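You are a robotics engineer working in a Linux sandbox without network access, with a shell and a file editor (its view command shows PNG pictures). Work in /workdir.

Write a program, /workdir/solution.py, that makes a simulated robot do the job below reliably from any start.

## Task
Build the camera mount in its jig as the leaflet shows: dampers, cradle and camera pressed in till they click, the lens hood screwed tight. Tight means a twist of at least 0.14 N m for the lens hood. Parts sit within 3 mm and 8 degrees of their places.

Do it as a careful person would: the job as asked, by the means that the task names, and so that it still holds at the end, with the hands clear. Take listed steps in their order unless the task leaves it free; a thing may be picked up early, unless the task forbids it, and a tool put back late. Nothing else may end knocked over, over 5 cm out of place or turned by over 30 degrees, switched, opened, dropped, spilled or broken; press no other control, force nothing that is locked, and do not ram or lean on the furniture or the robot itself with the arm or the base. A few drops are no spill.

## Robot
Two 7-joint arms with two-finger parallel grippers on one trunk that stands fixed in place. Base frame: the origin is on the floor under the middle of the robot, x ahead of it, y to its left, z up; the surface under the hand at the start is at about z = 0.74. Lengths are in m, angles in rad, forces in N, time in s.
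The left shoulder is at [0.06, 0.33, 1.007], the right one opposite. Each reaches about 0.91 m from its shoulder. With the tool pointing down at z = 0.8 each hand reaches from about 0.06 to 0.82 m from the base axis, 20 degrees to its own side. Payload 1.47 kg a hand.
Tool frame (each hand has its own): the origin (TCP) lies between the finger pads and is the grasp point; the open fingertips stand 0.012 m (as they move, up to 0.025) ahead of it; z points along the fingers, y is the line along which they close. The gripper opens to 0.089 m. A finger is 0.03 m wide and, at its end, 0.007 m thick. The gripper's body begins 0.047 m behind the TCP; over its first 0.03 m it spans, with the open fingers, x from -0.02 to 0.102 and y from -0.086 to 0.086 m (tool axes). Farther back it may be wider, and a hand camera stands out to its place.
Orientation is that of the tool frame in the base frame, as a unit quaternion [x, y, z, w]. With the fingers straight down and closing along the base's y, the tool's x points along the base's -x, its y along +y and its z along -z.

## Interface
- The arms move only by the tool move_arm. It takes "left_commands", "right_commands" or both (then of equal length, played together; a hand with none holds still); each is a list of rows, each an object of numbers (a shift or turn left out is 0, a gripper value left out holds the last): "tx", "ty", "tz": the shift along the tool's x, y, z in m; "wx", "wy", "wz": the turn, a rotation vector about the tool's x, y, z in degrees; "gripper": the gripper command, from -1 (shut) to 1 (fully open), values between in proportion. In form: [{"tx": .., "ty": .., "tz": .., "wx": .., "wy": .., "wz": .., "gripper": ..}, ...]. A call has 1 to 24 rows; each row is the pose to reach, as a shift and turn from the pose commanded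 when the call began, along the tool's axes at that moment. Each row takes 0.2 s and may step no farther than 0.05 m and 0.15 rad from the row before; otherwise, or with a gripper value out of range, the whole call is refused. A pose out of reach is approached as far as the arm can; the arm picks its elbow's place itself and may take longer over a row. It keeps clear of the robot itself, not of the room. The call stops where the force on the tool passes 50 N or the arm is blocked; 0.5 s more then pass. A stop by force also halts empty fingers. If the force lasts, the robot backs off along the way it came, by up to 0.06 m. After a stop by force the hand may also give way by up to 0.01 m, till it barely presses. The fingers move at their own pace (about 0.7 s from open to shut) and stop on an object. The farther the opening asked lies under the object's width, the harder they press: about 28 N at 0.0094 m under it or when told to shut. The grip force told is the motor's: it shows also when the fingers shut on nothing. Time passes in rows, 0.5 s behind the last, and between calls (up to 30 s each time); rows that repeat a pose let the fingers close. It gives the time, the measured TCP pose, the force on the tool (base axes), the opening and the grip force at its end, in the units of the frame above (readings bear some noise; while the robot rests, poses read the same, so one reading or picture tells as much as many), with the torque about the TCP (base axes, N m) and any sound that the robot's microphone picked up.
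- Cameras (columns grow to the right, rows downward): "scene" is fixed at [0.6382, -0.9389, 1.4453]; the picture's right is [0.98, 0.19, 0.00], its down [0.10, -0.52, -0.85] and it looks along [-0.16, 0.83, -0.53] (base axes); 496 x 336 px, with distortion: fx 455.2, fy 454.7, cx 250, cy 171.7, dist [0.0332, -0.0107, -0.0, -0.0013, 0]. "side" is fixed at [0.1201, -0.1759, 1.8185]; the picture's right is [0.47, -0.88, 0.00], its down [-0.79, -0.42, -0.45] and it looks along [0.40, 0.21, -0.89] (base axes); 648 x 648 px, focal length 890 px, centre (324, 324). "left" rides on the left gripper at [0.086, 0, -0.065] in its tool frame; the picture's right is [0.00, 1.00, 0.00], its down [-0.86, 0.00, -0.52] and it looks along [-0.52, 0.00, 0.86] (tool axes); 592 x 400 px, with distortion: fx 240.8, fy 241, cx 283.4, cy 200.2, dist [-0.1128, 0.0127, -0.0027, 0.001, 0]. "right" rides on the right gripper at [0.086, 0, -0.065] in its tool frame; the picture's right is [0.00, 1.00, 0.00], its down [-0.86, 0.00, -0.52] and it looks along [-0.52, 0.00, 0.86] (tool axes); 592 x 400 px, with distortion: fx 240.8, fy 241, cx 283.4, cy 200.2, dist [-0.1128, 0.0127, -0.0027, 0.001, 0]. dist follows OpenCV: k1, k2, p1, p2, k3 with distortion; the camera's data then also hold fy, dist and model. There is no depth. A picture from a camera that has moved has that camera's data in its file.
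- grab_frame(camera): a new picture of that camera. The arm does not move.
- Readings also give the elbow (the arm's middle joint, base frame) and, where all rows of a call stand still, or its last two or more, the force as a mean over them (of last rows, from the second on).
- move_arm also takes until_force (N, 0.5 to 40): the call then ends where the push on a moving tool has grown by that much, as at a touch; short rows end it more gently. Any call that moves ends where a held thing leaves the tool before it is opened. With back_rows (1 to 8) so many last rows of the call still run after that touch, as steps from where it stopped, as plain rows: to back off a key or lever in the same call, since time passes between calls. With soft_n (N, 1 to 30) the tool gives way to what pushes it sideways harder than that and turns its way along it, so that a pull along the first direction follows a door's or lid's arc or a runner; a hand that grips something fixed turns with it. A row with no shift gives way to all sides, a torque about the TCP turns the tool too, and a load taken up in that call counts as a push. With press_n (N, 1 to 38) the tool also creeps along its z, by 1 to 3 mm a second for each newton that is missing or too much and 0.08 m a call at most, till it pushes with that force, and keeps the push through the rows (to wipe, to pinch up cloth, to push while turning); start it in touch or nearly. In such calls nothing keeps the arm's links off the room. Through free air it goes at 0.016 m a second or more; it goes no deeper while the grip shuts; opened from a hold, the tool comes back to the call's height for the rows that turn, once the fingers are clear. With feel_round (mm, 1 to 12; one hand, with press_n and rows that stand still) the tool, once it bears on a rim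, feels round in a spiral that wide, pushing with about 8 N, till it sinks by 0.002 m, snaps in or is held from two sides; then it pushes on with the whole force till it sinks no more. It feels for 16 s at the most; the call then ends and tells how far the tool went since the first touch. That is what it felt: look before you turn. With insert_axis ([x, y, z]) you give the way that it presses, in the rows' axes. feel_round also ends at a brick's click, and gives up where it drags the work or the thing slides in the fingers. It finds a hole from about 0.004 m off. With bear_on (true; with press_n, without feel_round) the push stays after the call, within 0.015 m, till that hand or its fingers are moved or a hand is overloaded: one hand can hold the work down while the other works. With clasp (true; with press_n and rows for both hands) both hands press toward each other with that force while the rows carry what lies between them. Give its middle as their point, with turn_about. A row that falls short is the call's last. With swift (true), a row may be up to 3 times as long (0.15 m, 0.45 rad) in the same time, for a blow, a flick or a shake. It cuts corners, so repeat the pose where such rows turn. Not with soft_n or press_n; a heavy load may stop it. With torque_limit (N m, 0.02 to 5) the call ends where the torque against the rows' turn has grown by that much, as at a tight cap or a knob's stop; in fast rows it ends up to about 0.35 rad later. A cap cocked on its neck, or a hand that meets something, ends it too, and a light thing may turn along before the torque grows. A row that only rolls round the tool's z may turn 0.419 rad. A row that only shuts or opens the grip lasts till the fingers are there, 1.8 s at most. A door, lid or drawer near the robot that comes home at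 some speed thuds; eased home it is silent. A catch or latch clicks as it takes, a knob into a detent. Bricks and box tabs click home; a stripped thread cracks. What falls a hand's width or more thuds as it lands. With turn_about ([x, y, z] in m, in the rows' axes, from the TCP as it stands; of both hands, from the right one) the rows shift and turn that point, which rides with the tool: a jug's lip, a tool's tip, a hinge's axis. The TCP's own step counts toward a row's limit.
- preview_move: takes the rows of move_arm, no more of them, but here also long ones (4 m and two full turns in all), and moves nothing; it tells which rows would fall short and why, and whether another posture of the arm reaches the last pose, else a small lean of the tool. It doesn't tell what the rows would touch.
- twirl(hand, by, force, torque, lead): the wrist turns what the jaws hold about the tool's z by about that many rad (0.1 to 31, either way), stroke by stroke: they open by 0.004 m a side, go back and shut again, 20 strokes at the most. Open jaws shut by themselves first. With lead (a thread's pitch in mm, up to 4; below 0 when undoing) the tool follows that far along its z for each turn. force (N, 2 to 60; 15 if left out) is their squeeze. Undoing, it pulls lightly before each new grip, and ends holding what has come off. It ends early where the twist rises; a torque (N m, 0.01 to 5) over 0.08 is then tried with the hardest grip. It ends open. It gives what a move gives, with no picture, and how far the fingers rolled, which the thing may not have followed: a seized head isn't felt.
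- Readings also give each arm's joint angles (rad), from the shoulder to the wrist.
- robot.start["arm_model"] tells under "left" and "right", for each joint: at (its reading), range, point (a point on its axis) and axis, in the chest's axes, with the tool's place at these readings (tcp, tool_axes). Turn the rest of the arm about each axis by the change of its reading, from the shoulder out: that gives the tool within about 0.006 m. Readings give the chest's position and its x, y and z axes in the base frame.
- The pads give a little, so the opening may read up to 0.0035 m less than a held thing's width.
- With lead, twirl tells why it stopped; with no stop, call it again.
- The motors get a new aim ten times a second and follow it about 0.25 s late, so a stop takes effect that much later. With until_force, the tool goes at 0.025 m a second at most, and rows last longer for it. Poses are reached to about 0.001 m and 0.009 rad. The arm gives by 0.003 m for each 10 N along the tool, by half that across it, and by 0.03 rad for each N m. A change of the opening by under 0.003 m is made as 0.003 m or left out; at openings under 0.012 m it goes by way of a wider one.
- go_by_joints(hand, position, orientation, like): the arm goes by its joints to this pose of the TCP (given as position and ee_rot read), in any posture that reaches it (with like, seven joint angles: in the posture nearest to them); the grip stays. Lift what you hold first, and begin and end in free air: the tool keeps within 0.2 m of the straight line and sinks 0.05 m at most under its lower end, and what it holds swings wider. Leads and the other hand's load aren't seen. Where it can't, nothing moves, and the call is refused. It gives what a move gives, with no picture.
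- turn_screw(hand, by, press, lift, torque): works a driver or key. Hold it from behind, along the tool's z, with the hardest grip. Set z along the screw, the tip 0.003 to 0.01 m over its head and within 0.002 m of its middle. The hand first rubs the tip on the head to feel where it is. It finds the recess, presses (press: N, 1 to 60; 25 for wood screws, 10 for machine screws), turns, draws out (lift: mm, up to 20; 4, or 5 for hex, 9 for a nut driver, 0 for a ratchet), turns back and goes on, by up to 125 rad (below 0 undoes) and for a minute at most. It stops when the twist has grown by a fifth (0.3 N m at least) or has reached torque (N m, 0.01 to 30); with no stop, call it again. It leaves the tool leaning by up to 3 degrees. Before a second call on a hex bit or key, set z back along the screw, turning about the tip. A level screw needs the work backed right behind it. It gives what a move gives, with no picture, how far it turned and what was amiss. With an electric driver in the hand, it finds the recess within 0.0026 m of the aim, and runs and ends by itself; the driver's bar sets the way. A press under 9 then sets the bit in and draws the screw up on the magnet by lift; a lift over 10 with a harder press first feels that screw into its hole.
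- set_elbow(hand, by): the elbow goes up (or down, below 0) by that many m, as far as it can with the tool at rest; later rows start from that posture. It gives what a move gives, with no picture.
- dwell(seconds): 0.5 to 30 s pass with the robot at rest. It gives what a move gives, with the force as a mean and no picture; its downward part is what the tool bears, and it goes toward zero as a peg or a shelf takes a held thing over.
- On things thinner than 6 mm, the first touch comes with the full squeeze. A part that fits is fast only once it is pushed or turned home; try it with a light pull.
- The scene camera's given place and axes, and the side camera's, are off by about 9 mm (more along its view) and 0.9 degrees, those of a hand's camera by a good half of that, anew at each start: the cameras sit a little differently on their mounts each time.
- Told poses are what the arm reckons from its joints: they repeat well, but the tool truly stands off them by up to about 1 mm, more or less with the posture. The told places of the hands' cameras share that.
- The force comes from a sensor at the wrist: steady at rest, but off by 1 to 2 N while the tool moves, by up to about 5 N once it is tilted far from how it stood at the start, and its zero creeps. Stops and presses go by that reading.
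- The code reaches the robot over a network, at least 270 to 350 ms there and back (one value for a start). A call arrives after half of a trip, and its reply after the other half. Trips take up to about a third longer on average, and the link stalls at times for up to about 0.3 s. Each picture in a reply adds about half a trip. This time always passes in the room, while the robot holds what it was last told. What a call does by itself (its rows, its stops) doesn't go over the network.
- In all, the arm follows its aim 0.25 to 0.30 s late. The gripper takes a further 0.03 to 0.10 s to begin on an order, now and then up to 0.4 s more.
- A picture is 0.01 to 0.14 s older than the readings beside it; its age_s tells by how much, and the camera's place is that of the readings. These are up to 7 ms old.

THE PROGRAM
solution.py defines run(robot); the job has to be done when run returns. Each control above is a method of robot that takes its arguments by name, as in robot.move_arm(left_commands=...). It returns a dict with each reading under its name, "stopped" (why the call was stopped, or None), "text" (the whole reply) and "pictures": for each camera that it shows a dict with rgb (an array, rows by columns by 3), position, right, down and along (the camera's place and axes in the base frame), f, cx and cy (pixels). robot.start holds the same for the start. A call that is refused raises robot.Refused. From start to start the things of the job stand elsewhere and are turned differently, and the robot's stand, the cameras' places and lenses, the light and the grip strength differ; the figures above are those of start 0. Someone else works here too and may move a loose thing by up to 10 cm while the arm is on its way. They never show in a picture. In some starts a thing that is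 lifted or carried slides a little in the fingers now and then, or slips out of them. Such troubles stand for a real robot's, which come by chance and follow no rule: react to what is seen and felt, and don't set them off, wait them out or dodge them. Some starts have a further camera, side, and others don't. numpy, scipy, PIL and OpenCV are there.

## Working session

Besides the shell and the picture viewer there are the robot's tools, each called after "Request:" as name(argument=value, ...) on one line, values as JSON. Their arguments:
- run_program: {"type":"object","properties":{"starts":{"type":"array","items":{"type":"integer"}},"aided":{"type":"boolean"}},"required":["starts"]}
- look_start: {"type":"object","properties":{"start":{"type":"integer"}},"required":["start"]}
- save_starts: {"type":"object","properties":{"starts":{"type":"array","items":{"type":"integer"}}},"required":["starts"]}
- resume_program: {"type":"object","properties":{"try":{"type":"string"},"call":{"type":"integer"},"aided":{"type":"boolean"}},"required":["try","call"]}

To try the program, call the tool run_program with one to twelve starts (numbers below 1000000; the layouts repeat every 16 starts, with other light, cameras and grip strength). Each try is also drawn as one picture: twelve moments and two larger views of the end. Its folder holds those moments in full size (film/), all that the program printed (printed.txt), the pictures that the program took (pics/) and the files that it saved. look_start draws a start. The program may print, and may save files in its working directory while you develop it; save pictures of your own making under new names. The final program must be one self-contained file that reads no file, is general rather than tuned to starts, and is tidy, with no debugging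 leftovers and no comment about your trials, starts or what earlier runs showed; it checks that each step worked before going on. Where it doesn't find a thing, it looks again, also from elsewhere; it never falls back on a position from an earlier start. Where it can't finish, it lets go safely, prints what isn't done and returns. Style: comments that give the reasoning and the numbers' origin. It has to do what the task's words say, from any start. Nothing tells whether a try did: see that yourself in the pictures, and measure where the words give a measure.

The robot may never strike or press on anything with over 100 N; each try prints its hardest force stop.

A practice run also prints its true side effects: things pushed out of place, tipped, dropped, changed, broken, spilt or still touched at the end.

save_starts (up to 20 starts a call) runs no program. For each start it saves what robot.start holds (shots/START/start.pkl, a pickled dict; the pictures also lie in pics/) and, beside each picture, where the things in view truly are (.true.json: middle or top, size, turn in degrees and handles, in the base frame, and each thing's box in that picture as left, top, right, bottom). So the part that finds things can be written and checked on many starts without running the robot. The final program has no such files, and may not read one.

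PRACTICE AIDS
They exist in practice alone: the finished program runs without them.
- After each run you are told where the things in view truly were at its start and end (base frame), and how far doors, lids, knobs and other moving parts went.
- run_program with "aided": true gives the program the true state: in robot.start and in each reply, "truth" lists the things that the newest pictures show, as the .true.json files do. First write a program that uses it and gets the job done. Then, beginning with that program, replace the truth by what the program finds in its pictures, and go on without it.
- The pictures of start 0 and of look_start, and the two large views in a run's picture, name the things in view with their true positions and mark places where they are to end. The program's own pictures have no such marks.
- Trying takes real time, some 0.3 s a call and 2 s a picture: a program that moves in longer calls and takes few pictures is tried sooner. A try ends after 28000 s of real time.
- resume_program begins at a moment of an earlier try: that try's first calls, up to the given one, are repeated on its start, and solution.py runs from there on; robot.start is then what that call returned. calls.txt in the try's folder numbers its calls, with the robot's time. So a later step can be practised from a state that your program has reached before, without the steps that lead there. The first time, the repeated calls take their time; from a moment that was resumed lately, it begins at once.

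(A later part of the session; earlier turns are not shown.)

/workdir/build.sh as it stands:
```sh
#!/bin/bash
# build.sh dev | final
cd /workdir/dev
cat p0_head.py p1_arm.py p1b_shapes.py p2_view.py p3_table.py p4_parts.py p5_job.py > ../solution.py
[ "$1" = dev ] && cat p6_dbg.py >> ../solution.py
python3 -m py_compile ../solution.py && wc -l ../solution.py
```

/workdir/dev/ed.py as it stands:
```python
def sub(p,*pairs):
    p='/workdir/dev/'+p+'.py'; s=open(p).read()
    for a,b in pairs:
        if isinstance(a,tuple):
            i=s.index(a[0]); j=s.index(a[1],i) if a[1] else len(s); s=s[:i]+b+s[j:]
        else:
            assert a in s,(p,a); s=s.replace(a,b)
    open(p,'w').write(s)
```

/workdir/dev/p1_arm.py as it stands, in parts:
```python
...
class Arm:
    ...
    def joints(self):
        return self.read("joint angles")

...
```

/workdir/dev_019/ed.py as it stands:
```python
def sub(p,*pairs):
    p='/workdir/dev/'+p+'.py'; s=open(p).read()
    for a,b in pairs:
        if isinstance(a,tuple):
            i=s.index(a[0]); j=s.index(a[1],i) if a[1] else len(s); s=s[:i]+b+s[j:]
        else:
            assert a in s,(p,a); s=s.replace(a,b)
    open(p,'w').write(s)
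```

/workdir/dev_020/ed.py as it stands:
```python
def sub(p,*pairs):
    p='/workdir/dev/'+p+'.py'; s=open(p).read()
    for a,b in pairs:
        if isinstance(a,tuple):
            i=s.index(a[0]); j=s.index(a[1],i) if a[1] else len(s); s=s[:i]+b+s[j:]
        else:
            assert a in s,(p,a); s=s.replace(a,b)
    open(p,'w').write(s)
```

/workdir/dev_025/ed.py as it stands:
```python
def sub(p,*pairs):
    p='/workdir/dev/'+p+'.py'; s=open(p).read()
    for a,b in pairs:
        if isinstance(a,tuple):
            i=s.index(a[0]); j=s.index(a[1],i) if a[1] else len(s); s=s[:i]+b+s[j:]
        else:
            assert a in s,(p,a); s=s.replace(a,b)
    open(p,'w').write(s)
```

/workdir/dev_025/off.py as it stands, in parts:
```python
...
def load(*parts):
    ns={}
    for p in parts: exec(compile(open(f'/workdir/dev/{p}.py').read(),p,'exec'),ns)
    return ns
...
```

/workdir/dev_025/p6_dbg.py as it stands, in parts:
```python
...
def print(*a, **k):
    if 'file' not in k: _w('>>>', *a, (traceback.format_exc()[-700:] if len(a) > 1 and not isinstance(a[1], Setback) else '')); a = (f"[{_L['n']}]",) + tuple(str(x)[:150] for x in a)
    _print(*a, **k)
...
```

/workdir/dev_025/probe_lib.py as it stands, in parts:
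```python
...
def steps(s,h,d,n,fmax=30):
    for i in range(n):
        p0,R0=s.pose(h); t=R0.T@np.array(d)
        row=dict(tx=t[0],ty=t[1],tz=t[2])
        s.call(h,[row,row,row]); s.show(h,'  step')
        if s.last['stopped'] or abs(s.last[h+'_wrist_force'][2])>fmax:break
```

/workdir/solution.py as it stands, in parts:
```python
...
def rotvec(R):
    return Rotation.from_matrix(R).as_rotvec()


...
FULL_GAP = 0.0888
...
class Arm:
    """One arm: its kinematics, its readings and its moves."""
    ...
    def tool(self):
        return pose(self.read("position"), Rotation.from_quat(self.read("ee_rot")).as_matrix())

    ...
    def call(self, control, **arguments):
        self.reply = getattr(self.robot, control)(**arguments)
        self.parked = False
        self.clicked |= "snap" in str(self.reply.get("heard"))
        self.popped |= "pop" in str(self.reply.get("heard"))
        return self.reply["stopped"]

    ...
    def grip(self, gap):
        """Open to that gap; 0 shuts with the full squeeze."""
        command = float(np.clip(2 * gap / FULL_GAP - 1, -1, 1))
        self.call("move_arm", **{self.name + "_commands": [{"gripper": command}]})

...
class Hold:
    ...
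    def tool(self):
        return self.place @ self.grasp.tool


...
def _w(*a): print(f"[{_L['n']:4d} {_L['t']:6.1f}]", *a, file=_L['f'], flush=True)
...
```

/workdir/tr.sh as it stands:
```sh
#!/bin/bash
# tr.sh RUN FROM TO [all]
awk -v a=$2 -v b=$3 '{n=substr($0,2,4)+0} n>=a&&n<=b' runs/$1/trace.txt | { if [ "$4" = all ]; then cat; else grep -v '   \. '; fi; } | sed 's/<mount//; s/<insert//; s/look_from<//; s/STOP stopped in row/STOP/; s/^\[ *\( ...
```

```bash
cd /workdir/dev; python3 - <<'E'
from ed import sub
sub('p1_arm',
('''        """The arm picks its elbow's place itself, and lets it sink bit by bit as the hand rolls to and fro."""
        if abs(self.joints[2]) > 1.1:''',
'''        """The arm picks its elbow's place itself, and lets it sink bit by bit as the hand rolls to and fro.

        Joint 3 tells how far it has swung to the side; it is put back up from 65 degrees on.
        """
        if abs(np.sin(self.joints[2])) > 0.9:'''))
E
cd ..; ./build.sh dev
```

```text
1652 ../solution.py
```

Request:
run_program(starts=[231,279,289,291,292,293,296,298,299,300,301,303], aided=true)

```text
start 231: the program ran to its end; ended at 732 s after 354 calls; force stops 0; side effects: none; picture: runs/025_start231/film.png
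truly, at the start (base frame, m): rubber damper middle [0.55, 0.105, 0.76], turned 72.0 degrees; rubber damper middle [0.508, 0.15, 0.76], turned 32.0 degrees; rubber damper middle [0.729, -0.101, 0.76], turned -68.0 degrees; rubber damper middle [0.56, 0.15, 0.76], turned -98.0 degrees; camera cradle middle [0.581, -0.157, 0.756], turned -36.0 degrees; mapping camera middle [0.777, -0.197, 0.766], turned -82.0 degrees; lens hood middle [0.675, 0.374, 0.749], turned -59.0 degrees; damper holder middle [0.665, 0.245, 0.747], turned -90.0 degrees; hanger plate middle [0.68, 0.04, 0.764], turned -90.0 degrees
truly, at the end (base frame, m): rubber damper middle [0.662, 0.083, 0.778], turned 83.0 degrees; rubber damper middle [0.698, -0.003, 0.778], turned 48.0 degrees; rubber damper middle [0.66, -0.003, 0.778], turned -53.0 degrees; rubber damper middle [0.7, 0.083, 0.778], turned -80.0 degrees; camera cradle middle [0.68, 0.04, 0.792], turned -91.0 degrees; mapping camera middle [0.68, 0.04, 0.814], turned -91.0 degrees; lens hood middle [0.68, 0.04, 0.844], turned -93.0 degrees
[354] The camera mount is built.
[354] sim 732 s, cpu 36 s, 82 views

start 279: the program ran to its end; ended at 836 s after 403 calls; force stops 0; side effects: none; picture: runs/025_start279/film.png
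truly, at the start (base frame, m): rubber damper middle [0.55, 0.105, 0.76], turned 72.0 degrees; rubber damper middle [0.508, 0.15, 0.76], turned 32.0 degrees; rubber damper middle [0.729, -0.101, 0.76], turned -68.0 degrees; rubber damper middle [0.56, 0.15, 0.76], turned -98.0 degrees; camera cradle middle [0.581, -0.157, 0.756], turned -36.0 degrees; mapping camera middle [0.777, -0.197, 0.766], turned -82.0 degrees; lens hood middle [0.675, 0.374, 0.749], turned -59.0 degrees; cradle rest middle [0.633, -0.195, 0.747], turned -106.0 degrees; damper holder middle [0.665, 0.245, 0.747], turned -90.0 degrees; hanger plate middle [0.68, 0.04, 0.764], turned -90.0 degrees
truly, at the end (base frame, m): rubber damper middle [0.7, 0.083, 0.778], turned 93.0 degrees; rubber damper middle [0.698, -0.003, 0.778], turned 57.0 degrees; rubber damper middle [0.66, -0.003, 0.778], turned -56.0 degrees; rubber damper middle [0.662, 0.083, 0.778], turned -110.0 degrees; camera cradle middle [0.68, 0.04, 0.792], turned -91.0 degrees; mapping camera middle [0.68, 0.04, 0.814], turned -91.0 degrees; lens hood middle [0.68, 0.04, 0.844], turned -87.0 degrees
[211] Setback: the left arm was stopped (stopped in row 7 (left hand): the held thing left the tool; the commanded pose is now the measured one)
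[403] The camera mount is built.
[403] sim 836 s, cpu 48 s, 98 views

start 289: the program ran to its end; ended at 721 s after 360 calls; force stops 0; side effects: none; picture: runs/025_start289/film.png
truly, at the start (base frame, m): rubber damper middle [0.668, 0.106, 0.76], turned 142.0 degrees; rubber damper middle [0.706, 0.193, 0.76], turned 47.0 degrees; rubber damper middle [0.367, 0.21, 0.76], turned -130.0 degrees; rubber damper middle [0.469, 0.148, 0.76], turned 90.0 degrees; camera cradle middle [0.411, -0.064, 0.747], turned 31.0 degrees; mapping camera middle [0.635, -0.043, 0.766], turned 118.0 degrees; lens hood middle [0.442, 0.082, 0.749], turned -61.0 degrees; cradle rest middle [0.55, -0.1, 0.747], turned -90.0 degrees; hanger plate middle [0.58, 0.09, 0.764], turned -90.0 degrees; damper holder middle [0.565, 0.295, 0.747], turned -90.0 degrees
truly, at the end (base frame, m): rubber damper middle [0.56, 0.047, 0.778], turned 137.0 degrees; rubber damper middle [0.6, 0.133, 0.778], turned 84.0 degrees; rubber damper middle [0.562, 0.133, 0.778], turned -106.0 degrees; rubber damper middle [0.598, 0.047, 0.778], turned 96.0 degrees; camera cradle middle [0.58, 0.09, 0.792], turned 89.0 degrees; mapping camera middle [0.58, 0.09, 0.814], turned 89.0 degrees; lens hood middle [0.58, 0.09, 0.844], turned -53.0 degrees
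[274] Setback: the left arm was stopped (stopped in row 3 (left hand): the held thing left the tool; the commanded pose is now the measured one)
[360] The camera mount is built.
[360] sim 721 s, cpu 43 s, 90 views

start 291: the program ran to its end; ended at 676 s after 334 calls; force stops 0; side effects: none; picture: runs/025_start291/film.png
truly, at the start (base frame, m): rubber damper middle [0.667, 0.042, 0.76], turned -12.0 degrees; rubber damper middle [0.701, -0.109, 0.76], turned 90.0 degrees; rubber damper middle [0.558, 0.197, 0.76], turned 61.0 degrees; rubber damper middle [0.467, -0.041, 0.76], turned -52.0 degrees; camera cradle middle [0.543, -0.256, 0.76], turned -158.0 degrees; mapping camera middle [0.695, -0.176, 0.766], turned 28.0 degrees; lens hood middle [0.676, -0.269, 0.749], turned 30.0 degrees; damper holder middle [0.565, 0.095, 0.747], turned -90.0 degrees; hanger plate middle [0.58, -0.11, 0.764], turned -90.0 degrees; cradle rest middle [0.565, -0.287, 0.747], turned -85.0 degrees
truly, at the end (base frame, m): rubber damper middle [0.6, -0.067, 0.778], turned 9.0 degrees; rubber damper middle [0.598, -0.153, 0.778], turned 71.0 degrees; rubber damper middle [0.56, -0.153, 0.778], turned 56.0 degrees; rubber damper middle [0.562, -0.067, 0.778], turned -61.0 degrees; camera cradle middle [0.58, -0.11, 0.792], turned -91.0 degrees; mapping camera middle [0.58, -0.11, 0.814], turned 89.0 degrees; lens hood middle [0.58, -0.11, 0.844], turned 35.0 degrees
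[228] Setback: the camera is not where it was
[334] The camera mount is built.
[334] sim 675 s, cpu 44 s, 87 views

start 292: the program ran to its end; ended at 868 s after 412 calls; force stops 0; side effects: none; picture: runs/025_start292/film.png
truly, at the start (base frame, m): rubber damper middle [0.743, 0.3, 0.76], turned 115.0 degrees; rubber damper middle [0.44, 0.162, 0.76], turned 83.0 degrees; rubber damper middle [0.759, 0.397, 0.76], turned -15.0 degrees; rubber damper middle [0.524, 0.126, 0.76], turned -16.0 degrees; camera cradle middle [0.655, -0.262, 0.747], turned 99.0 degrees; mapping camera middle [0.801, -0.187, 0.766], turned 159.0 degrees; lens hood middle [0.728, 0.083, 0.749], turned 7.0 degrees; damper holder middle [0.615, 0.295, 0.747], turned -90.0 degrees; cradle rest middle [0.6, -0.1, 0.747], turned -90.0 degrees; hanger plate middle [0.63, 0.09, 0.764], turned -90.0 degrees
truly, at the end (base frame, m): rubber damper middle [0.612, 0.133, 0.778], turned 109.0 degrees; rubber damper middle [0.65, 0.133, 0.778], turned 95.0 degrees; rubber damper middle [0.648, 0.047, 0.778], turned -16.0 degrees; rubber damper middle [0.61, 0.047, 0.778], turned -22.0 degrees; camera cradle middle [0.63, 0.09, 0.792], turned -91.0 degrees; mapping camera middle [0.63, 0.09, 0.814], turned -91.0 degrees; lens hood middle [0.63, 0.09, 0.844], turned -10.0 degrees
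[190] Setback: the right arm was stopped (stopped in row 5 (right hand): the held thing left the tool; the commanded pose is now the measured one)
[229] Setback: the right arm was stopped (stopped in row 10 (right hand): the held thing left the tool; the commanded pose is now the measured one)
[412] The camera mount is built.
[412] sim 868 s, cpu 47 s, 108 views

start 293: the program ran to its end; ended at 703 s after 336 calls; force stops 0; side effects: none; picture: runs/025_start293/film.png
truly, at the start (base frame, m): rubber damper middle [0.734, -0.183, 0.76], turned 153.0 degrees; rubber damper middle [0.657, -0.18, 0.76], turned -96.0 degrees; rubber damper middle [0.707, 0.2, 0.76], turned 80.0 degrees; rubber damper middle [0.55, -0.184, 0.76], turned 10.0 degrees; camera cradle middle [0.497, 0.006, 0.747], turned 25.0 degrees; mapping camera middle [0.685, -0.252, 0.766], turned -40.0 degrees; lens hood middle [0.771, -0.002, 0.749], turned -31.0 degrees; damper holder middle [0.615, 0.145, 0.747], turned -90.0 degrees; hanger plate middle [0.63, -0.06, 0.764], turned -90.0 degrees
truly, at the end (base frame, m): rubber damper middle [0.648, -0.103, 0.778], turned 155.0 degrees; rubber damper middle [0.612, -0.017, 0.778], turned -88.0 degrees; rubber damper middle [0.65, -0.017, 0.778], turned 80.0 degrees; rubber damper middle [0.61, -0.103, 0.778], turned 0.0 degrees; camera cradle middle [0.63, -0.06, 0.792], turned 89.0 degrees; mapping camera middle [0.63, -0.06, 0.814], turned 89.0 degrees; lens hood middle [0.63, -0.06, 0.844], turned 6.0 degrees
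[336] The camera mount is built.
[336] sim 703 s, cpu 40 s, 82 views

start 296: the program ran to its end; ended at 757 s after 364 calls; force stops 0; side effects: none; picture: runs/025_start296/film.png
truly, at the start (base frame, m): rubber damper middle [0.736, -0.131, 0.76], turned 73.0 degrees; rubber damper middle [0.73, -0.195, 0.76], turned -127.0 degrees; rubber damper middle [0.725, -0.085, 0.76], turned 39.0 degrees; rubber damper middle [0.749, -0.026, 0.76], turned 48.0 degrees; camera cradle middle [0.45, -0.124, 0.747], turned -151.0 degrees; mapping camera middle [0.702, -0.36, 0.766], turned 149.0 degrees; lens hood middle [0.494, 0.102, 0.749], turned -147.0 degrees; damper holder middle [0.615, 0.095, 0.747], turned -90.0 degrees; hanger plate middle [0.63, -0.11, 0.764], turned -90.0 degrees; cradle rest middle [0.6, -0.3, 0.747], turned -90.0 degrees
truly, at the end (base frame, m): rubber damper middle [0.612, -0.067, 0.778], turned 37.0 degrees; rubber damper middle [0.61, -0.153, 0.778], turned 168.0 degrees; rubber damper middle [0.648, -0.153, 0.778], turned -6.0 degrees; rubber damper middle [0.65, -0.067, 0.778], turned 10.0 degrees; camera cradle middle [0.63, -0.11, 0.792], turned -91.0 degrees; mapping camera middle [0.63, -0.11, 0.814], turned -90.0 degrees; lens hood middle [0.63, -0.11, 0.844], turned -178.0 degrees
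[273] Setback: the right arm was stopped (stopped in row 3 (right hand): the held thing left the tool; the commanded pose is now the measured one)
[364] The camera mount is built.
[364] sim 757 s, cpu 42 s, 88 views

start 298: the program ran to its end; ended at 768 s after 378 calls; force stops 0; side effects: none; picture: runs/025_start298/film.png
truly, at the start (base frame, m): rubber damper middle [0.44, 0.231, 0.76], turned -40.0 degrees; rubber damper middle [0.471, 0.074, 0.76], turned -103.0 degrees; rubber damper middle [0.437, 0.008, 0.76], turned 154.0 degrees; rubber damper middle [0.483, -0.08, 0.76], turned -59.0 degrees; camera cradle middle [0.553, -0.224, 0.757], turned -142.0 degrees; mapping camera middle [0.674, -0.311, 0.766], turned 149.0 degrees; lens hood middle [0.696, 0.147, 0.749], turned -144.0 degrees; cradle rest middle [0.566, -0.166, 0.747], turned -115.0 degrees; damper holder middle [0.565, 0.195, 0.747], turned -90.0 degrees; hanger plate middle [0.58, -0.01, 0.764], turned -90.0 degrees
truly, at the end (base frame, m): rubber damper middle [0.6, 0.033, 0.778], turned -23.0 degrees; rubber damper middle [0.598, -0.053, 0.778], turned -100.0 degrees; rubber damper middle [0.562, 0.033, 0.778], turned 164.0 degrees; rubber damper middle [0.56, -0.053, 0.778], turned -79.0 degrees; camera cradle middle [0.58, -0.01, 0.792], turned -91.0 degrees; mapping camera middle [0.58, -0.01, 0.814], turned -91.0 degrees; lens hood middle [0.58, -0.01, 0.844], turned -129.0 degrees
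[208] Setback: the right arm was stopped (stopped in row 6 (right hand): the held thing left the tool; the commanded pose is now the measured one)
[378] The camera mount is built.
[378] sim 768 s, cpu 47 s, 96 views

start 299: the program ran to its end; ended at 719 s after 345 calls; force stops 0; side effects: none; picture: runs/025_start299/film.png
truly, at the start (base frame, m): rubber damper middle [0.389, 0.09, 0.76], turned 135.0 degrees; rubber damper middle [0.692, 0.105, 0.76], turned -175.0 degrees; rubber damper middle [0.492, -0.065, 0.749], turned 79.0 degrees; rubber damper middle [0.744, -0.143, 0.76], turned -12.0 degrees; camera cradle middle [0.393, -0.169, 0.747], turned -82.0 degrees; mapping camera middle [0.693, -0.025, 0.766], turned 176.0 degrees; lens hood middle [0.408, -0.038, 0.749], turned -47.0 degrees; cradle rest middle [0.55, -0.25, 0.747], turned -90.0 degrees; hanger plate middle [0.58, -0.06, 0.764], turned -90.0 degrees; damper holder middle [0.565, 0.145, 0.747], turned -90.0 degrees
truly, at the end (base frame, m): rubber damper middle [0.56, -0.103, 0.778], turned 128.0 degrees; rubber damper middle [0.562, -0.017, 0.778], turned -150.0 degrees; rubber damper middle [0.6, -0.017, 0.778], turned -77.0 degrees; rubber damper middle [0.598, -0.103, 0.778], turned -83.0 degrees; camera cradle middle [0.58, -0.06, 0.792], turned -91.0 degrees; mapping camera middle [0.58, -0.06, 0.814], turned -91.0 degrees; lens hood middle [0.58, -0.06, 0.844], turned -48.0 degrees
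[345] The camera mount is built.
[345] sim 718 s, cpu 39 s, 78 views

start 300: the program ran to its end; ended at 939 s after 450 calls; force stops 0; side effects: none; picture: runs/025_start300/film.png
truly, at the start (base frame, m): rubber damper middle [0.666, 0.096, 0.749], turned -119.0 degrees; rubber damper middle [0.491, 0.304, 0.76], turned 43.0 degrees; rubber damper middle [0.441, -0.038, 0.76], turned 40.0 degrees; rubber damper middle [0.723, 0.01, 0.76], turned 128.0 degrees; camera cradle middle [0.687, -0.24, 0.747], turned -3.0 degrees; mapping camera middle [0.675, -0.386, 0.766], turned 16.0 degrees; lens hood middle [0.485, 0.032, 0.749], turned -63.0 degrees; cradle rest middle [0.55, -0.25, 0.747], turned -90.0 degrees; hanger plate middle [0.58, -0.06, 0.764], turned -90.0 degrees; damper holder middle [0.601, 0.133, 0.747], turned -118.0 degrees
truly, at the end (base frame, m): rubber damper middle [0.56, -0.103, 0.778], turned 15.0 degrees; rubber damper middle [0.598, -0.103, 0.778], turned 40.0 degrees; rubber damper middle [0.6, -0.017, 0.778], turned 34.0 degrees; rubber damper middle [0.562, -0.017, 0.778], turned 137.0 degrees; camera cradle middle [0.58, -0.06, 0.792], turned 89.0 degrees; mapping camera middle [0.58, -0.06, 0.814], turned 89.0 degrees; lens hood middle [0.58, -0.06, 0.844], turned -83.0 degrees
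[357] Setback: the left arm was stopped (stopped in row 4 (left hand): the held thing left the tool; the commanded pose is now the measured one)
[450] The camera mount is built.
[450] sim 938 s, cpu 51 s, 104 views

start 301: the program ran to its end; ended at 662 s after 330 calls; force stops 0; side effects: none; picture: runs/025_start301/film.png
truly, at the start (base frame, m): rubber damper middle [0.69, 0.198, 0.76], turned -4.0 degrees; rubber damper middle [0.737, 0.011, 0.76], turned 64.0 degrees; rubber damper middle [0.674, 0.357, 0.76], turned -33.0 degrees; rubber damper middle [0.756, 0.139, 0.76], turned -135.0 degrees; camera cradle middle [0.496, 0.088, 0.747], turned -172.0 degrees; mapping camera middle [0.752, -0.062, 0.766], turned -106.0 degrees; lens hood middle [0.519, -0.031, 0.749], turned -127.0 degrees
truly, at the end (base frame, m): rubber damper middle [0.612, 0.083, 0.778], turned 13.0 degrees; rubber damper middle [0.648, -0.003, 0.778], turned 63.0 degrees; rubber damper middle [0.61, -0.003, 0.778], turned -35.0 degrees; rubber damper middle [0.65, 0.083, 0.778], turned -139.0 degrees; camera cradle middle [0.63, 0.04, 0.792], turned 89.0 degrees; mapping camera middle [0.63, 0.04, 0.814], turned -91.0 degrees; lens hood middle [0.63, 0.04, 0.844], turned -122.0 degrees
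[330] The camera mount is built.
[330] sim 662 s, cpu 36 s, 78 views

start 303: the program ran to its end; ended at 670 s after 327 calls; force stops 0; side effects: none; picture: runs/025_start303/film.png
truly, at the start (base frame, m): rubber damper middle [0.446, 0.12, 0.76], turned -3.0 degrees; rubber damper middle [0.653, 0.33, 0.76], turned 67.0 degrees; rubber damper middle [0.616, 0.156, 0.76], turned 136.0 degrees; rubber damper middle [0.454, 0.057, 0.76], turned 124.0 degrees; camera cradle middle [0.491, -0.225, 0.747], turned 77.0 degrees; mapping camera middle [0.733, 0.018, 0.766], turned 35.0 degrees; lens hood middle [0.724, 0.212, 0.749], turned 87.0 degrees; damper holder middle [0.615, 0.245, 0.747], turned -90.0 degrees; cradle rest middle [0.6, -0.15, 0.747], turned -90.0 degrees; hanger plate middle [0.63, 0.04, 0.764], turned -90.0 degrees
truly, at the end (base frame, m): rubber damper middle [0.612, 0.083, 0.778], turned -8.0 degrees; rubber damper middle [0.65, 0.083, 0.778], turned 72.0 degrees; rubber damper middle [0.648, -0.003, 0.778], turned 120.0 degrees; rubber damper middle [0.61, -0.003, 0.778], turned 150.0 degrees; camera cradle middle [0.63, 0.04, 0.792], turned 89.0 degrees; mapping camera middle [0.63, 0.04, 0.814], turned 89.0 degrees; lens hood middle [0.63, 0.04, 0.844], turned 124.0 degrees
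[327] The camera mount is built.
[327] sim 670 s, cpu 36 s, 78 views
```

```bash
cd /workdir; for s in 279 289 292 296 298 300; do echo == $s; grep -E "PICK|left the tool.*|FOUND" runs/025_start$s/trace.txt | grep -v '>>>' | grep -B2 -A1 "left the tool" | sed 's/F\[.*g\([0-9.]*\) / g\1 /; s/  */ /g; s/STOP.*//' | cut -c1-150; done
```

```text
== 279
[ 199 362.4] FOUND cradle at [ 580.9 -155.9 757.8] tilt 9.8 ERR [-0.1 1.1 1.8] truetilt 9 yaw 0.5
[ 199 362.4] PICK left cradle grasp 0 fit cost 6.0 roll 8 lean 10
[ 211 393.2] . l line<travel<insert<mount p[653.9 -9.7 852.6] g left the tool; the commanded pose is now the measured one
[ 231 428.7] FOUND cradle at [625.6 -49.3 755.3] tilt 6.8 ERR [-0.4 0.7 1.3] truetilt 7 yaw -0.3
== 289
[ 264 469.1] FOUND lens hood at [441.6 82.2 750.3] tilt 0.0 ERR [-0.4 0.2 1.3] truetilt 0
[ 264 469.1] PICK left lens hood grasp 0 fit cost 5.1 roll 7 lean 0
[ 274 488.7] . l line<travel<insert<mount p[441.1 82.8 830.9] g left the tool; the commanded pose is now the measured one
[ 296 531.5] FOUND lens hood at [440.9 82.1 750.9] tilt 0.0 ERR [-0.1 0.1 1.9] truetilt 0
== 292
[ 177 330.5] FOUND cradle at [ 654.3 -261.6 747.4] tilt 0.0 ERR [-0.7 0.4 0.4] truetilt 0 yaw -0.2
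[ 181 337.0] PICK right cradle grasp 0 fit cost 7.0 roll -88 lean 0
[ 190 359.1] . r line<travel<insert<mount p[ 649.2 -192.2 835.6] g left the tool; the commanded pose is now the measured one
[ 213 402.7] FOUND cradle at [ 650.1 -222.6 748.1] tilt 0.0 ERR [0.1 0.4 1.1] truetilt 0 yaw 0.4
[ 217 410.0] PICK right cradle grasp 0 fit cost 6.8 roll -73 lean 0
[ 229 436.4] . r line<travel<insert<mount p[630.4 89.9 856.8] g left the tool; the commanded pose is now the measured one
[ 254 487.4] FOUND cradle at [635.7 75.1 801.9] tilt 15.7 ERR [-0.3 0.1 0.9] truetilt 15 yaw 0.4
== 296
[ 261 476.0] FOUND lens hood at [493.8 101.6 750.1] tilt 0.0 ERR [-0.2 -0.4 1.1] truetilt 0
[ 261 476.0] PICK right lens hood grasp 0 fit cost 6.1 roll 1 lean 0
[ 273 504.4] . r line<travel<insert<mount p[493.4 100.8 829.8] g left the tool; the commanded pose is now the measured one
[ 298 553.1] FOUND lens hood at [494.3 102.3 750.1] tilt 0.0 ERR [ 0.3 -0.7 1.1] truetilt 0
== 298
[ 195 354.9] FOUND cradle at [ 553.3 -222.2 758.2] tilt 9.1 ERR [0.3 1.8 1.2] truetilt 10 yaw -0.0
[ 199 361.8] PICK right cradle grasp 0 fit cost 6.8 roll 26 lean 9
[ 208 380.0] . r line<travel<insert<mount p[ 567.7 -104.4 848.5] g left the tool; the commanded pose is now the measured one
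[ 230 419.1] FOUND cradle at [ 533.7 -162.3 761.2] tilt 0.6 ERR [0.7 1.7 1.2] truetilt 0 yaw 0.3
== 300
[ 338 649.0] FOUND lens hood at [485.2 30.4 750.3] tilt 0.0 ERR [ 0.2 -1.6 1.3] truetilt 0
[ 344 660.0] PICK left lens hood grasp 0 fit cost 5.7 roll 34 lean 0
[ 357 684.6] . l line<travel<insert<mount p[497.3 -29.2 875.7] g left the tool; the commanded pose is now the measured one
[ 380 727.4] FOUND lens hood at [459.3 6.4 750.4] tilt 0.0 ERR [ 0.3 -1.6 1.4] truetilt 0
```

```bash
cd /workdir; W=190 ./tr.sh 025_start292 181 191 all; echo; W=190 ./tr.sh 025_start292 217 232 all; grep -n "^ *\(189\|190\|228\|229\)\b" runs/025_start292/calls.txt | cut -c1-300
```

```text
181 view 51 peek<inspect
181 fit remeasure share 1.00 moved [-0.3 0.5 0.3] turn [0. -0. 0.] plate at [629.2 90.3 767.2] tilt 0.0 ERR [-0.8 0.3 1.2] truetilt 0 yaw -0.0
181 PICK right cradle grasp 0 fit cost 7.0 roll -88 lean 0
182 . r line<travel<close_in<pick p[655.6 -261.6 829. ] F[0. -0.1 -0.4] Tz-0.01 g88.9 q3 -0.10 q7 1.49 
183 . r grip<close_in<pick p[655.4 -261.1 828.9] F[-0.1 -0.3 -0.3] Tz-0.01 g58.0 q3 -0.10 q7 1.49 
184 view 52 sight<close_in<pick
184 fit sight share 1.00 moved [-0.1 0.1 -0. ] turn [-0. -0. -0.1] cradle at [654.2 -261.5 747.4] tilt 0.0 ERR [-0.8 0.5 0.4] truetilt 0 yaw -0.3
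185 . r line<settle<close_in<pick p[653.7 -261.7 823.6] F[-0.1 -0.3 -0.5] Tz-0.01 g58.0 q3 -0.10 q7 1.49 
186 . r nudge<feel<close_in<pick p[654.1 -261.3 769.6] F[-0.1 -0.3 -0.2] Tz-0.01 g58.0 q3 -0.10 q7 1.48 
187 view 53 sight<close_in<pick
187 fit sight share 1.00 moved [-0.3 0.6 -0. ] turn [-0. -0. 0.] cradle at [653.9 -260.9 747.4] tilt 0.0 ERR [-1.1 1.1 0.4] truetilt 0 yaw -0.3
188 . r grip<seize<pick p[654.5 -261.1 770.1] F[-0.2 -0.4 1.2] Tz0.04 g45.4 q3 -0.09 q7 1.48 
188 INSERT
189 . r line<travel p[654.5 -260.4 830.4] F[0. -0.1 -0.7] Tz-0.01 g45.4 q3 -0.11 q7 1.49 
190 . r line<travel p[649.2 -192.2 835.6] F[0.1 -0.3 -0.2] Tz0.0 g0.0 q3 0.01 q7 1.07 STOP 5 (right hand): the held thing left the tool; the commanded pose is now the measured one
190 >>> Setback: the right arm was stopped (stopped in row 5 (right hand): the held thing left the tool; the commanded pose is now the measured one) 
191 . r recover p[649.3 -192.2 835.7] F[-0.1 -0.2 -0.2] Tz0.0 g0.0 q3 0.01 q7 1.07 

217 view 63 peek<inspect
217 fit remeasure share 1.00 moved [-0.2 -0.1 -0.2] turn [-0. -0. 0.] plate at [629. 90.2 766.9] tilt 0.0 ERR [-1. 0.2 0.9] truetilt 0 yaw 0.0
217 PICK right cradle grasp 0 fit cost 6.8 roll -73 lean 0
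218 . r line<travel<close_in<pick p[648.9 -223.5 829.5] F[0.4 -0.3 0.1] Tz0.0 g88.6 q3 -0.31 q7 1.15 
219 . r grip<close_in<pick p[648.6 -223.4 828.8] F[-0.2 -0.3 -0.2] Tz0.01 g58.3 q3 -0.30 q7 1.15 
220 view 64 sight<close_in<pick
220 fit sight share 1.00 moved [-0.1 0.2 -0. ] turn [-0. -0. -0.] cradle at [649.9 -222.4 748.1] tilt 0.0 ERR [-0.1 0.6 1.1] truetilt 0 yaw 0.3
221 . r line<settle<close_in<pick p[649.6 -222.6 824.4] F[-0.3 -0.3 -0.2] Tz0.0 g58.3 q3 -0.30 q7 1.15 
222 . r line<settle<close_in<pick p[649.8 -222.3 823.1] F[-0.2 -0.3 -0.2] Tz0.0 g58.3 q3 -0.30 q7 1.13 
223 . r nudge<feel<close_in<pick p[649.9 -222.3 769.2] F[-0.1 -0.2 -0.3] Tz-0.01 g58.3 q3 -0.30 q7 1.10 
224 view 65 sight<close_in<pick
224 fit sight share 1.00 moved [-0.3 0. -0. ] turn [-0. -0. 0.] cradle at [649.6 -222.4 748.1] tilt 0.0 ERR [-0.4 0.6 1.1] truetilt 0 yaw 0.3
225 . r line<settle<close_in<pick p[650. -222.4 770.3] F[0. -0.2 -0.3] Tz0.0 g58.3 q3 -0.30 q7 1.10 
226 . r grip<seize<pick p[649.7 -222.5 770.5] F[-0.2 -0.3 -0.1] Tz0.01 g45.4 q3 -0.30 q7 1.10 
226 INSERT
227 . r line<travel p[649.1 -222.5 830.7] F[0. -0.1 -1.1] Tz-0.02 g45.4 q3 -0.33 q7 1.13 
228 . r line<travel p[639.4 -58.3 844.8] F[0.3 -0.3 -0.6] Tz-0.01 g45.4 q3 -0.02 q7 0.13 
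229 . r line<travel p[630.4 89.9 856.8] F[-0.1 -0.1 -0.2] Tz0.0 g0.0 q3 0.21 q7 -0.87 STOP 10 (right hand): the held thing left the tool; the commanded pose is now the measured one
229 >>> Setback: the right arm was stopped (stopped in row 10 (right hand): the held thing left the tool; the commanded pose is now the measured one) 
230 . r recover p[630.4 89.9 856.9] F[-0. -0.3 -0.3] Tz0.0 g0.0 q3 0.21 q7 -0.87 
231 . r grip<recover p[630.3 89.9 856.8] F[-0. -0.3 -0.3] Tz0.0 g14.0 q3 0.21 q7 -0.87 
232 . r line<travel<park<use<survey p[521.6 -300.6 973.7] F[-0.4 -0.2 -0.3] Tz0.0 g14.0 q3 -0.04 q7 -0.32 
189:189 357.2 s move_arm
190:190 359.1 s move_arm
228:228 433.4 s move_arm
229:229 436.4 s move_arm
```

```bash
cd /workdir; grep -ho "'heard': [^}]*" runs/02[135]_start*/trace.txt | sed 's/[0-9.]* s//g; s/, .fingers.*//' | sort | uniq -c | sort -rn | head -12 | cut -c1-170; echo; for f in runs/02[135]_start*/trace.txt; do grep "\. [lr] screw" $f | tail -1 | grep -o "Tz[-0-9.]*"; done | tr '\n' ' '; echo; python3 - <<'E'
import glob,re,collections
C=collections.Counter(); n=0
for f in sorted(glob.glob('/workdir/runs/0[12][0-9]_start*/trace.txt')):
    if f.split('/')[3][:3] not in('019','020','021','023','025'): continue
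    n+=1; kind=None; since=0
    for l in open(f):
        if 'PICK' in l: kind=l.split('PICK')[1].split()[1]; since=0
        if ' . ' in l and 'insert' in l: since+=1
        if 'left the tool' in l and ' . ' in l: C[kind,'lift' if since<=1 else 'carry']+=1
print(n,C)
E
```

```text
    210 'heard': 'snap'

Tz0.21 Tz0.19 Tz0.24 Tz0.24 Tz0.2 Tz0.17 Tz0.25 Tz0.23 Tz0.24 Tz0.24 Tz0.23 Tz0.19 Tz0.2 Tz0.24 Tz0.24 Tz0.2 Tz0.22 Tz0.24 Tz0.24 Tz0.24 Tz0.23 Tz0.24 Tz0.23 Tz0.19 Tz0.25 Tz0.22 Tz0.25 Tz0.18 Tz0.26 Tz0.22 Tz0.25 Tz0.25 Tz0.22 Tz0.2 Tz0.23 
60 Counter({('cradle', 'carry'): 8, ('lens', 'lift'): 3, ('damper', 'lift'): 2, ('cradle', 'lift'): 2, ('camera', 'carry'): 1, ('damper', 'carry'): 1, ('camera', 'lift'): 1, ('lens', 'carry'): 1})
```

```bash
cd /workdir; cat dev/probe4.py | head -40; cat > dev/probe6.py <<'E'


# DEV ONLY: stress test, each kind is let fall once or twice at a random point of its carry
_S = dict(left={}, rng=None, at=None, run=0.0)
_rows = Arm.rows
def _srows(self, steps, **options):
    names = [f.name for f in traceback.extract_stack()]
    if _S['rng'] is None:
        _S['rng'] = np.random.default_rng(int(abs(self.told_mount[:3, 3].sum()) * 1e7 + self.robot.start['pictures']['left']['rgb'].sum()) % 2 ** 31)
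        _S['left'] = {"damper": 2, "cradle": 2, "camera": 1, "lens hood": 1}
    if self.load and 'travel' in names and 'insert' in names and _S['left'][self.load.kind.name] and len(steps) > 4 and np.linalg.norm((self.tool[:3,:3] @ steps[-1][:3, 3])[:2]) > 0.02:
        k = int(_S['rng'].integers(0, len(steps) - 1))
        _S['left'][self.load.kind.name] -= 1
        rows = [dict(zip(("tx", "ty", "tz", "wx", "wy", "wz"), map(float, np.r_[S[:3, 3], np.degrees(rotvec(S[:3, :3]))]))) for S in steps][:k + 4]
        for r in rows[k:]: r['gripper'] = float(2 * (self.gap + 0.008) / FULL_GAP - 1)
        self.call("move_arm", **{self.name + "_commands": rows})
        _w('DROP', self.load.kind.name, k, len(steps))
        self.grip(0)
        return "test drop " + self.load.kind.name
    return _rows(self, steps, **options)
Arm.rows = _srows
E
./build.sh dev; cat dev/probe6.py >> solution.py; python3 -m py_compile solution.py
```

```text
# ---- DEV probe: drop parts while carrying and see how they land
def _drop(job, kind, rng):
    P = job.find(kind)
    picks = [job.hold(arm, kind, g, P) for arm in job.arms.values() for g in kind.grasps]
    pick = cheapest(picks)
    if pick is None: raise Setback('no pick')
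    place = job.resting_place(pick.arm, kind, pick.grasp)
    job.pick(pick); arm = pick.arm
    goal = shifted(place.place @ inv(arm.load.place), UP * rng.uniform(0.062, 0.11))
    way = about('z', rng.uniform(-50, 50)) @ [1, 0, 0]
    job.travel(arm, shifted(goal, -way * 0.05))
    by = arm.tool[:3, :3].T @ way
    g = float(2 * (arm.gap + 0.008) / FULL_GAP - 1)
    rows = [dict(tx=float(by[0] * s), ty=float(by[1] * s), tz=float(by[2] * s), wy=float(w), **({'gripper': g} if i >= 1 else {}))
            for i, (s, w) in enumerate(zip((0.012, 0.035, 0.065, 0.095, 0.11), np.arange(5) * rng.uniform(-5, 5)))]
    arm.call('move_arm', **{arm.name + '_commands': rows}); arm.load = None
    arm.call('dwell', seconds=2)
    job.park(arm)
    views = job.survey()
    T = None
    for e in _L['views'][-6:]:
        T = next((t for t in e['truth'] if t['name'] == _TN[kind.name]), T)
    print('LANDED', kind.name, T and (T['centre'], T['tilt'], T['yaw']))
    job.take_stock(views)
    if T and T['tilt'] > 20:
        for again in range(3):
            job.peek(np.array(T['centre']), None, again)
        return False
    return True
def _run(robot):
    job = Job(robot); job.get_bearings(); rng = np.random.default_rng(int(abs(robot.start['left_position'][0]) * 1e6))
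    for kind in (CAMERAS, HOODS, CRADLES):
        for n in range(2 if kind is CRADLES else 4):
            try:
                if not _drop(job, kind, rng): break
            except (Setback, robot.Refused, AttributeError) as e:
                print('Setback', e); job.attempt(job.recover); job.take_stock(job.survey()); break
1652 ../solution.py
```

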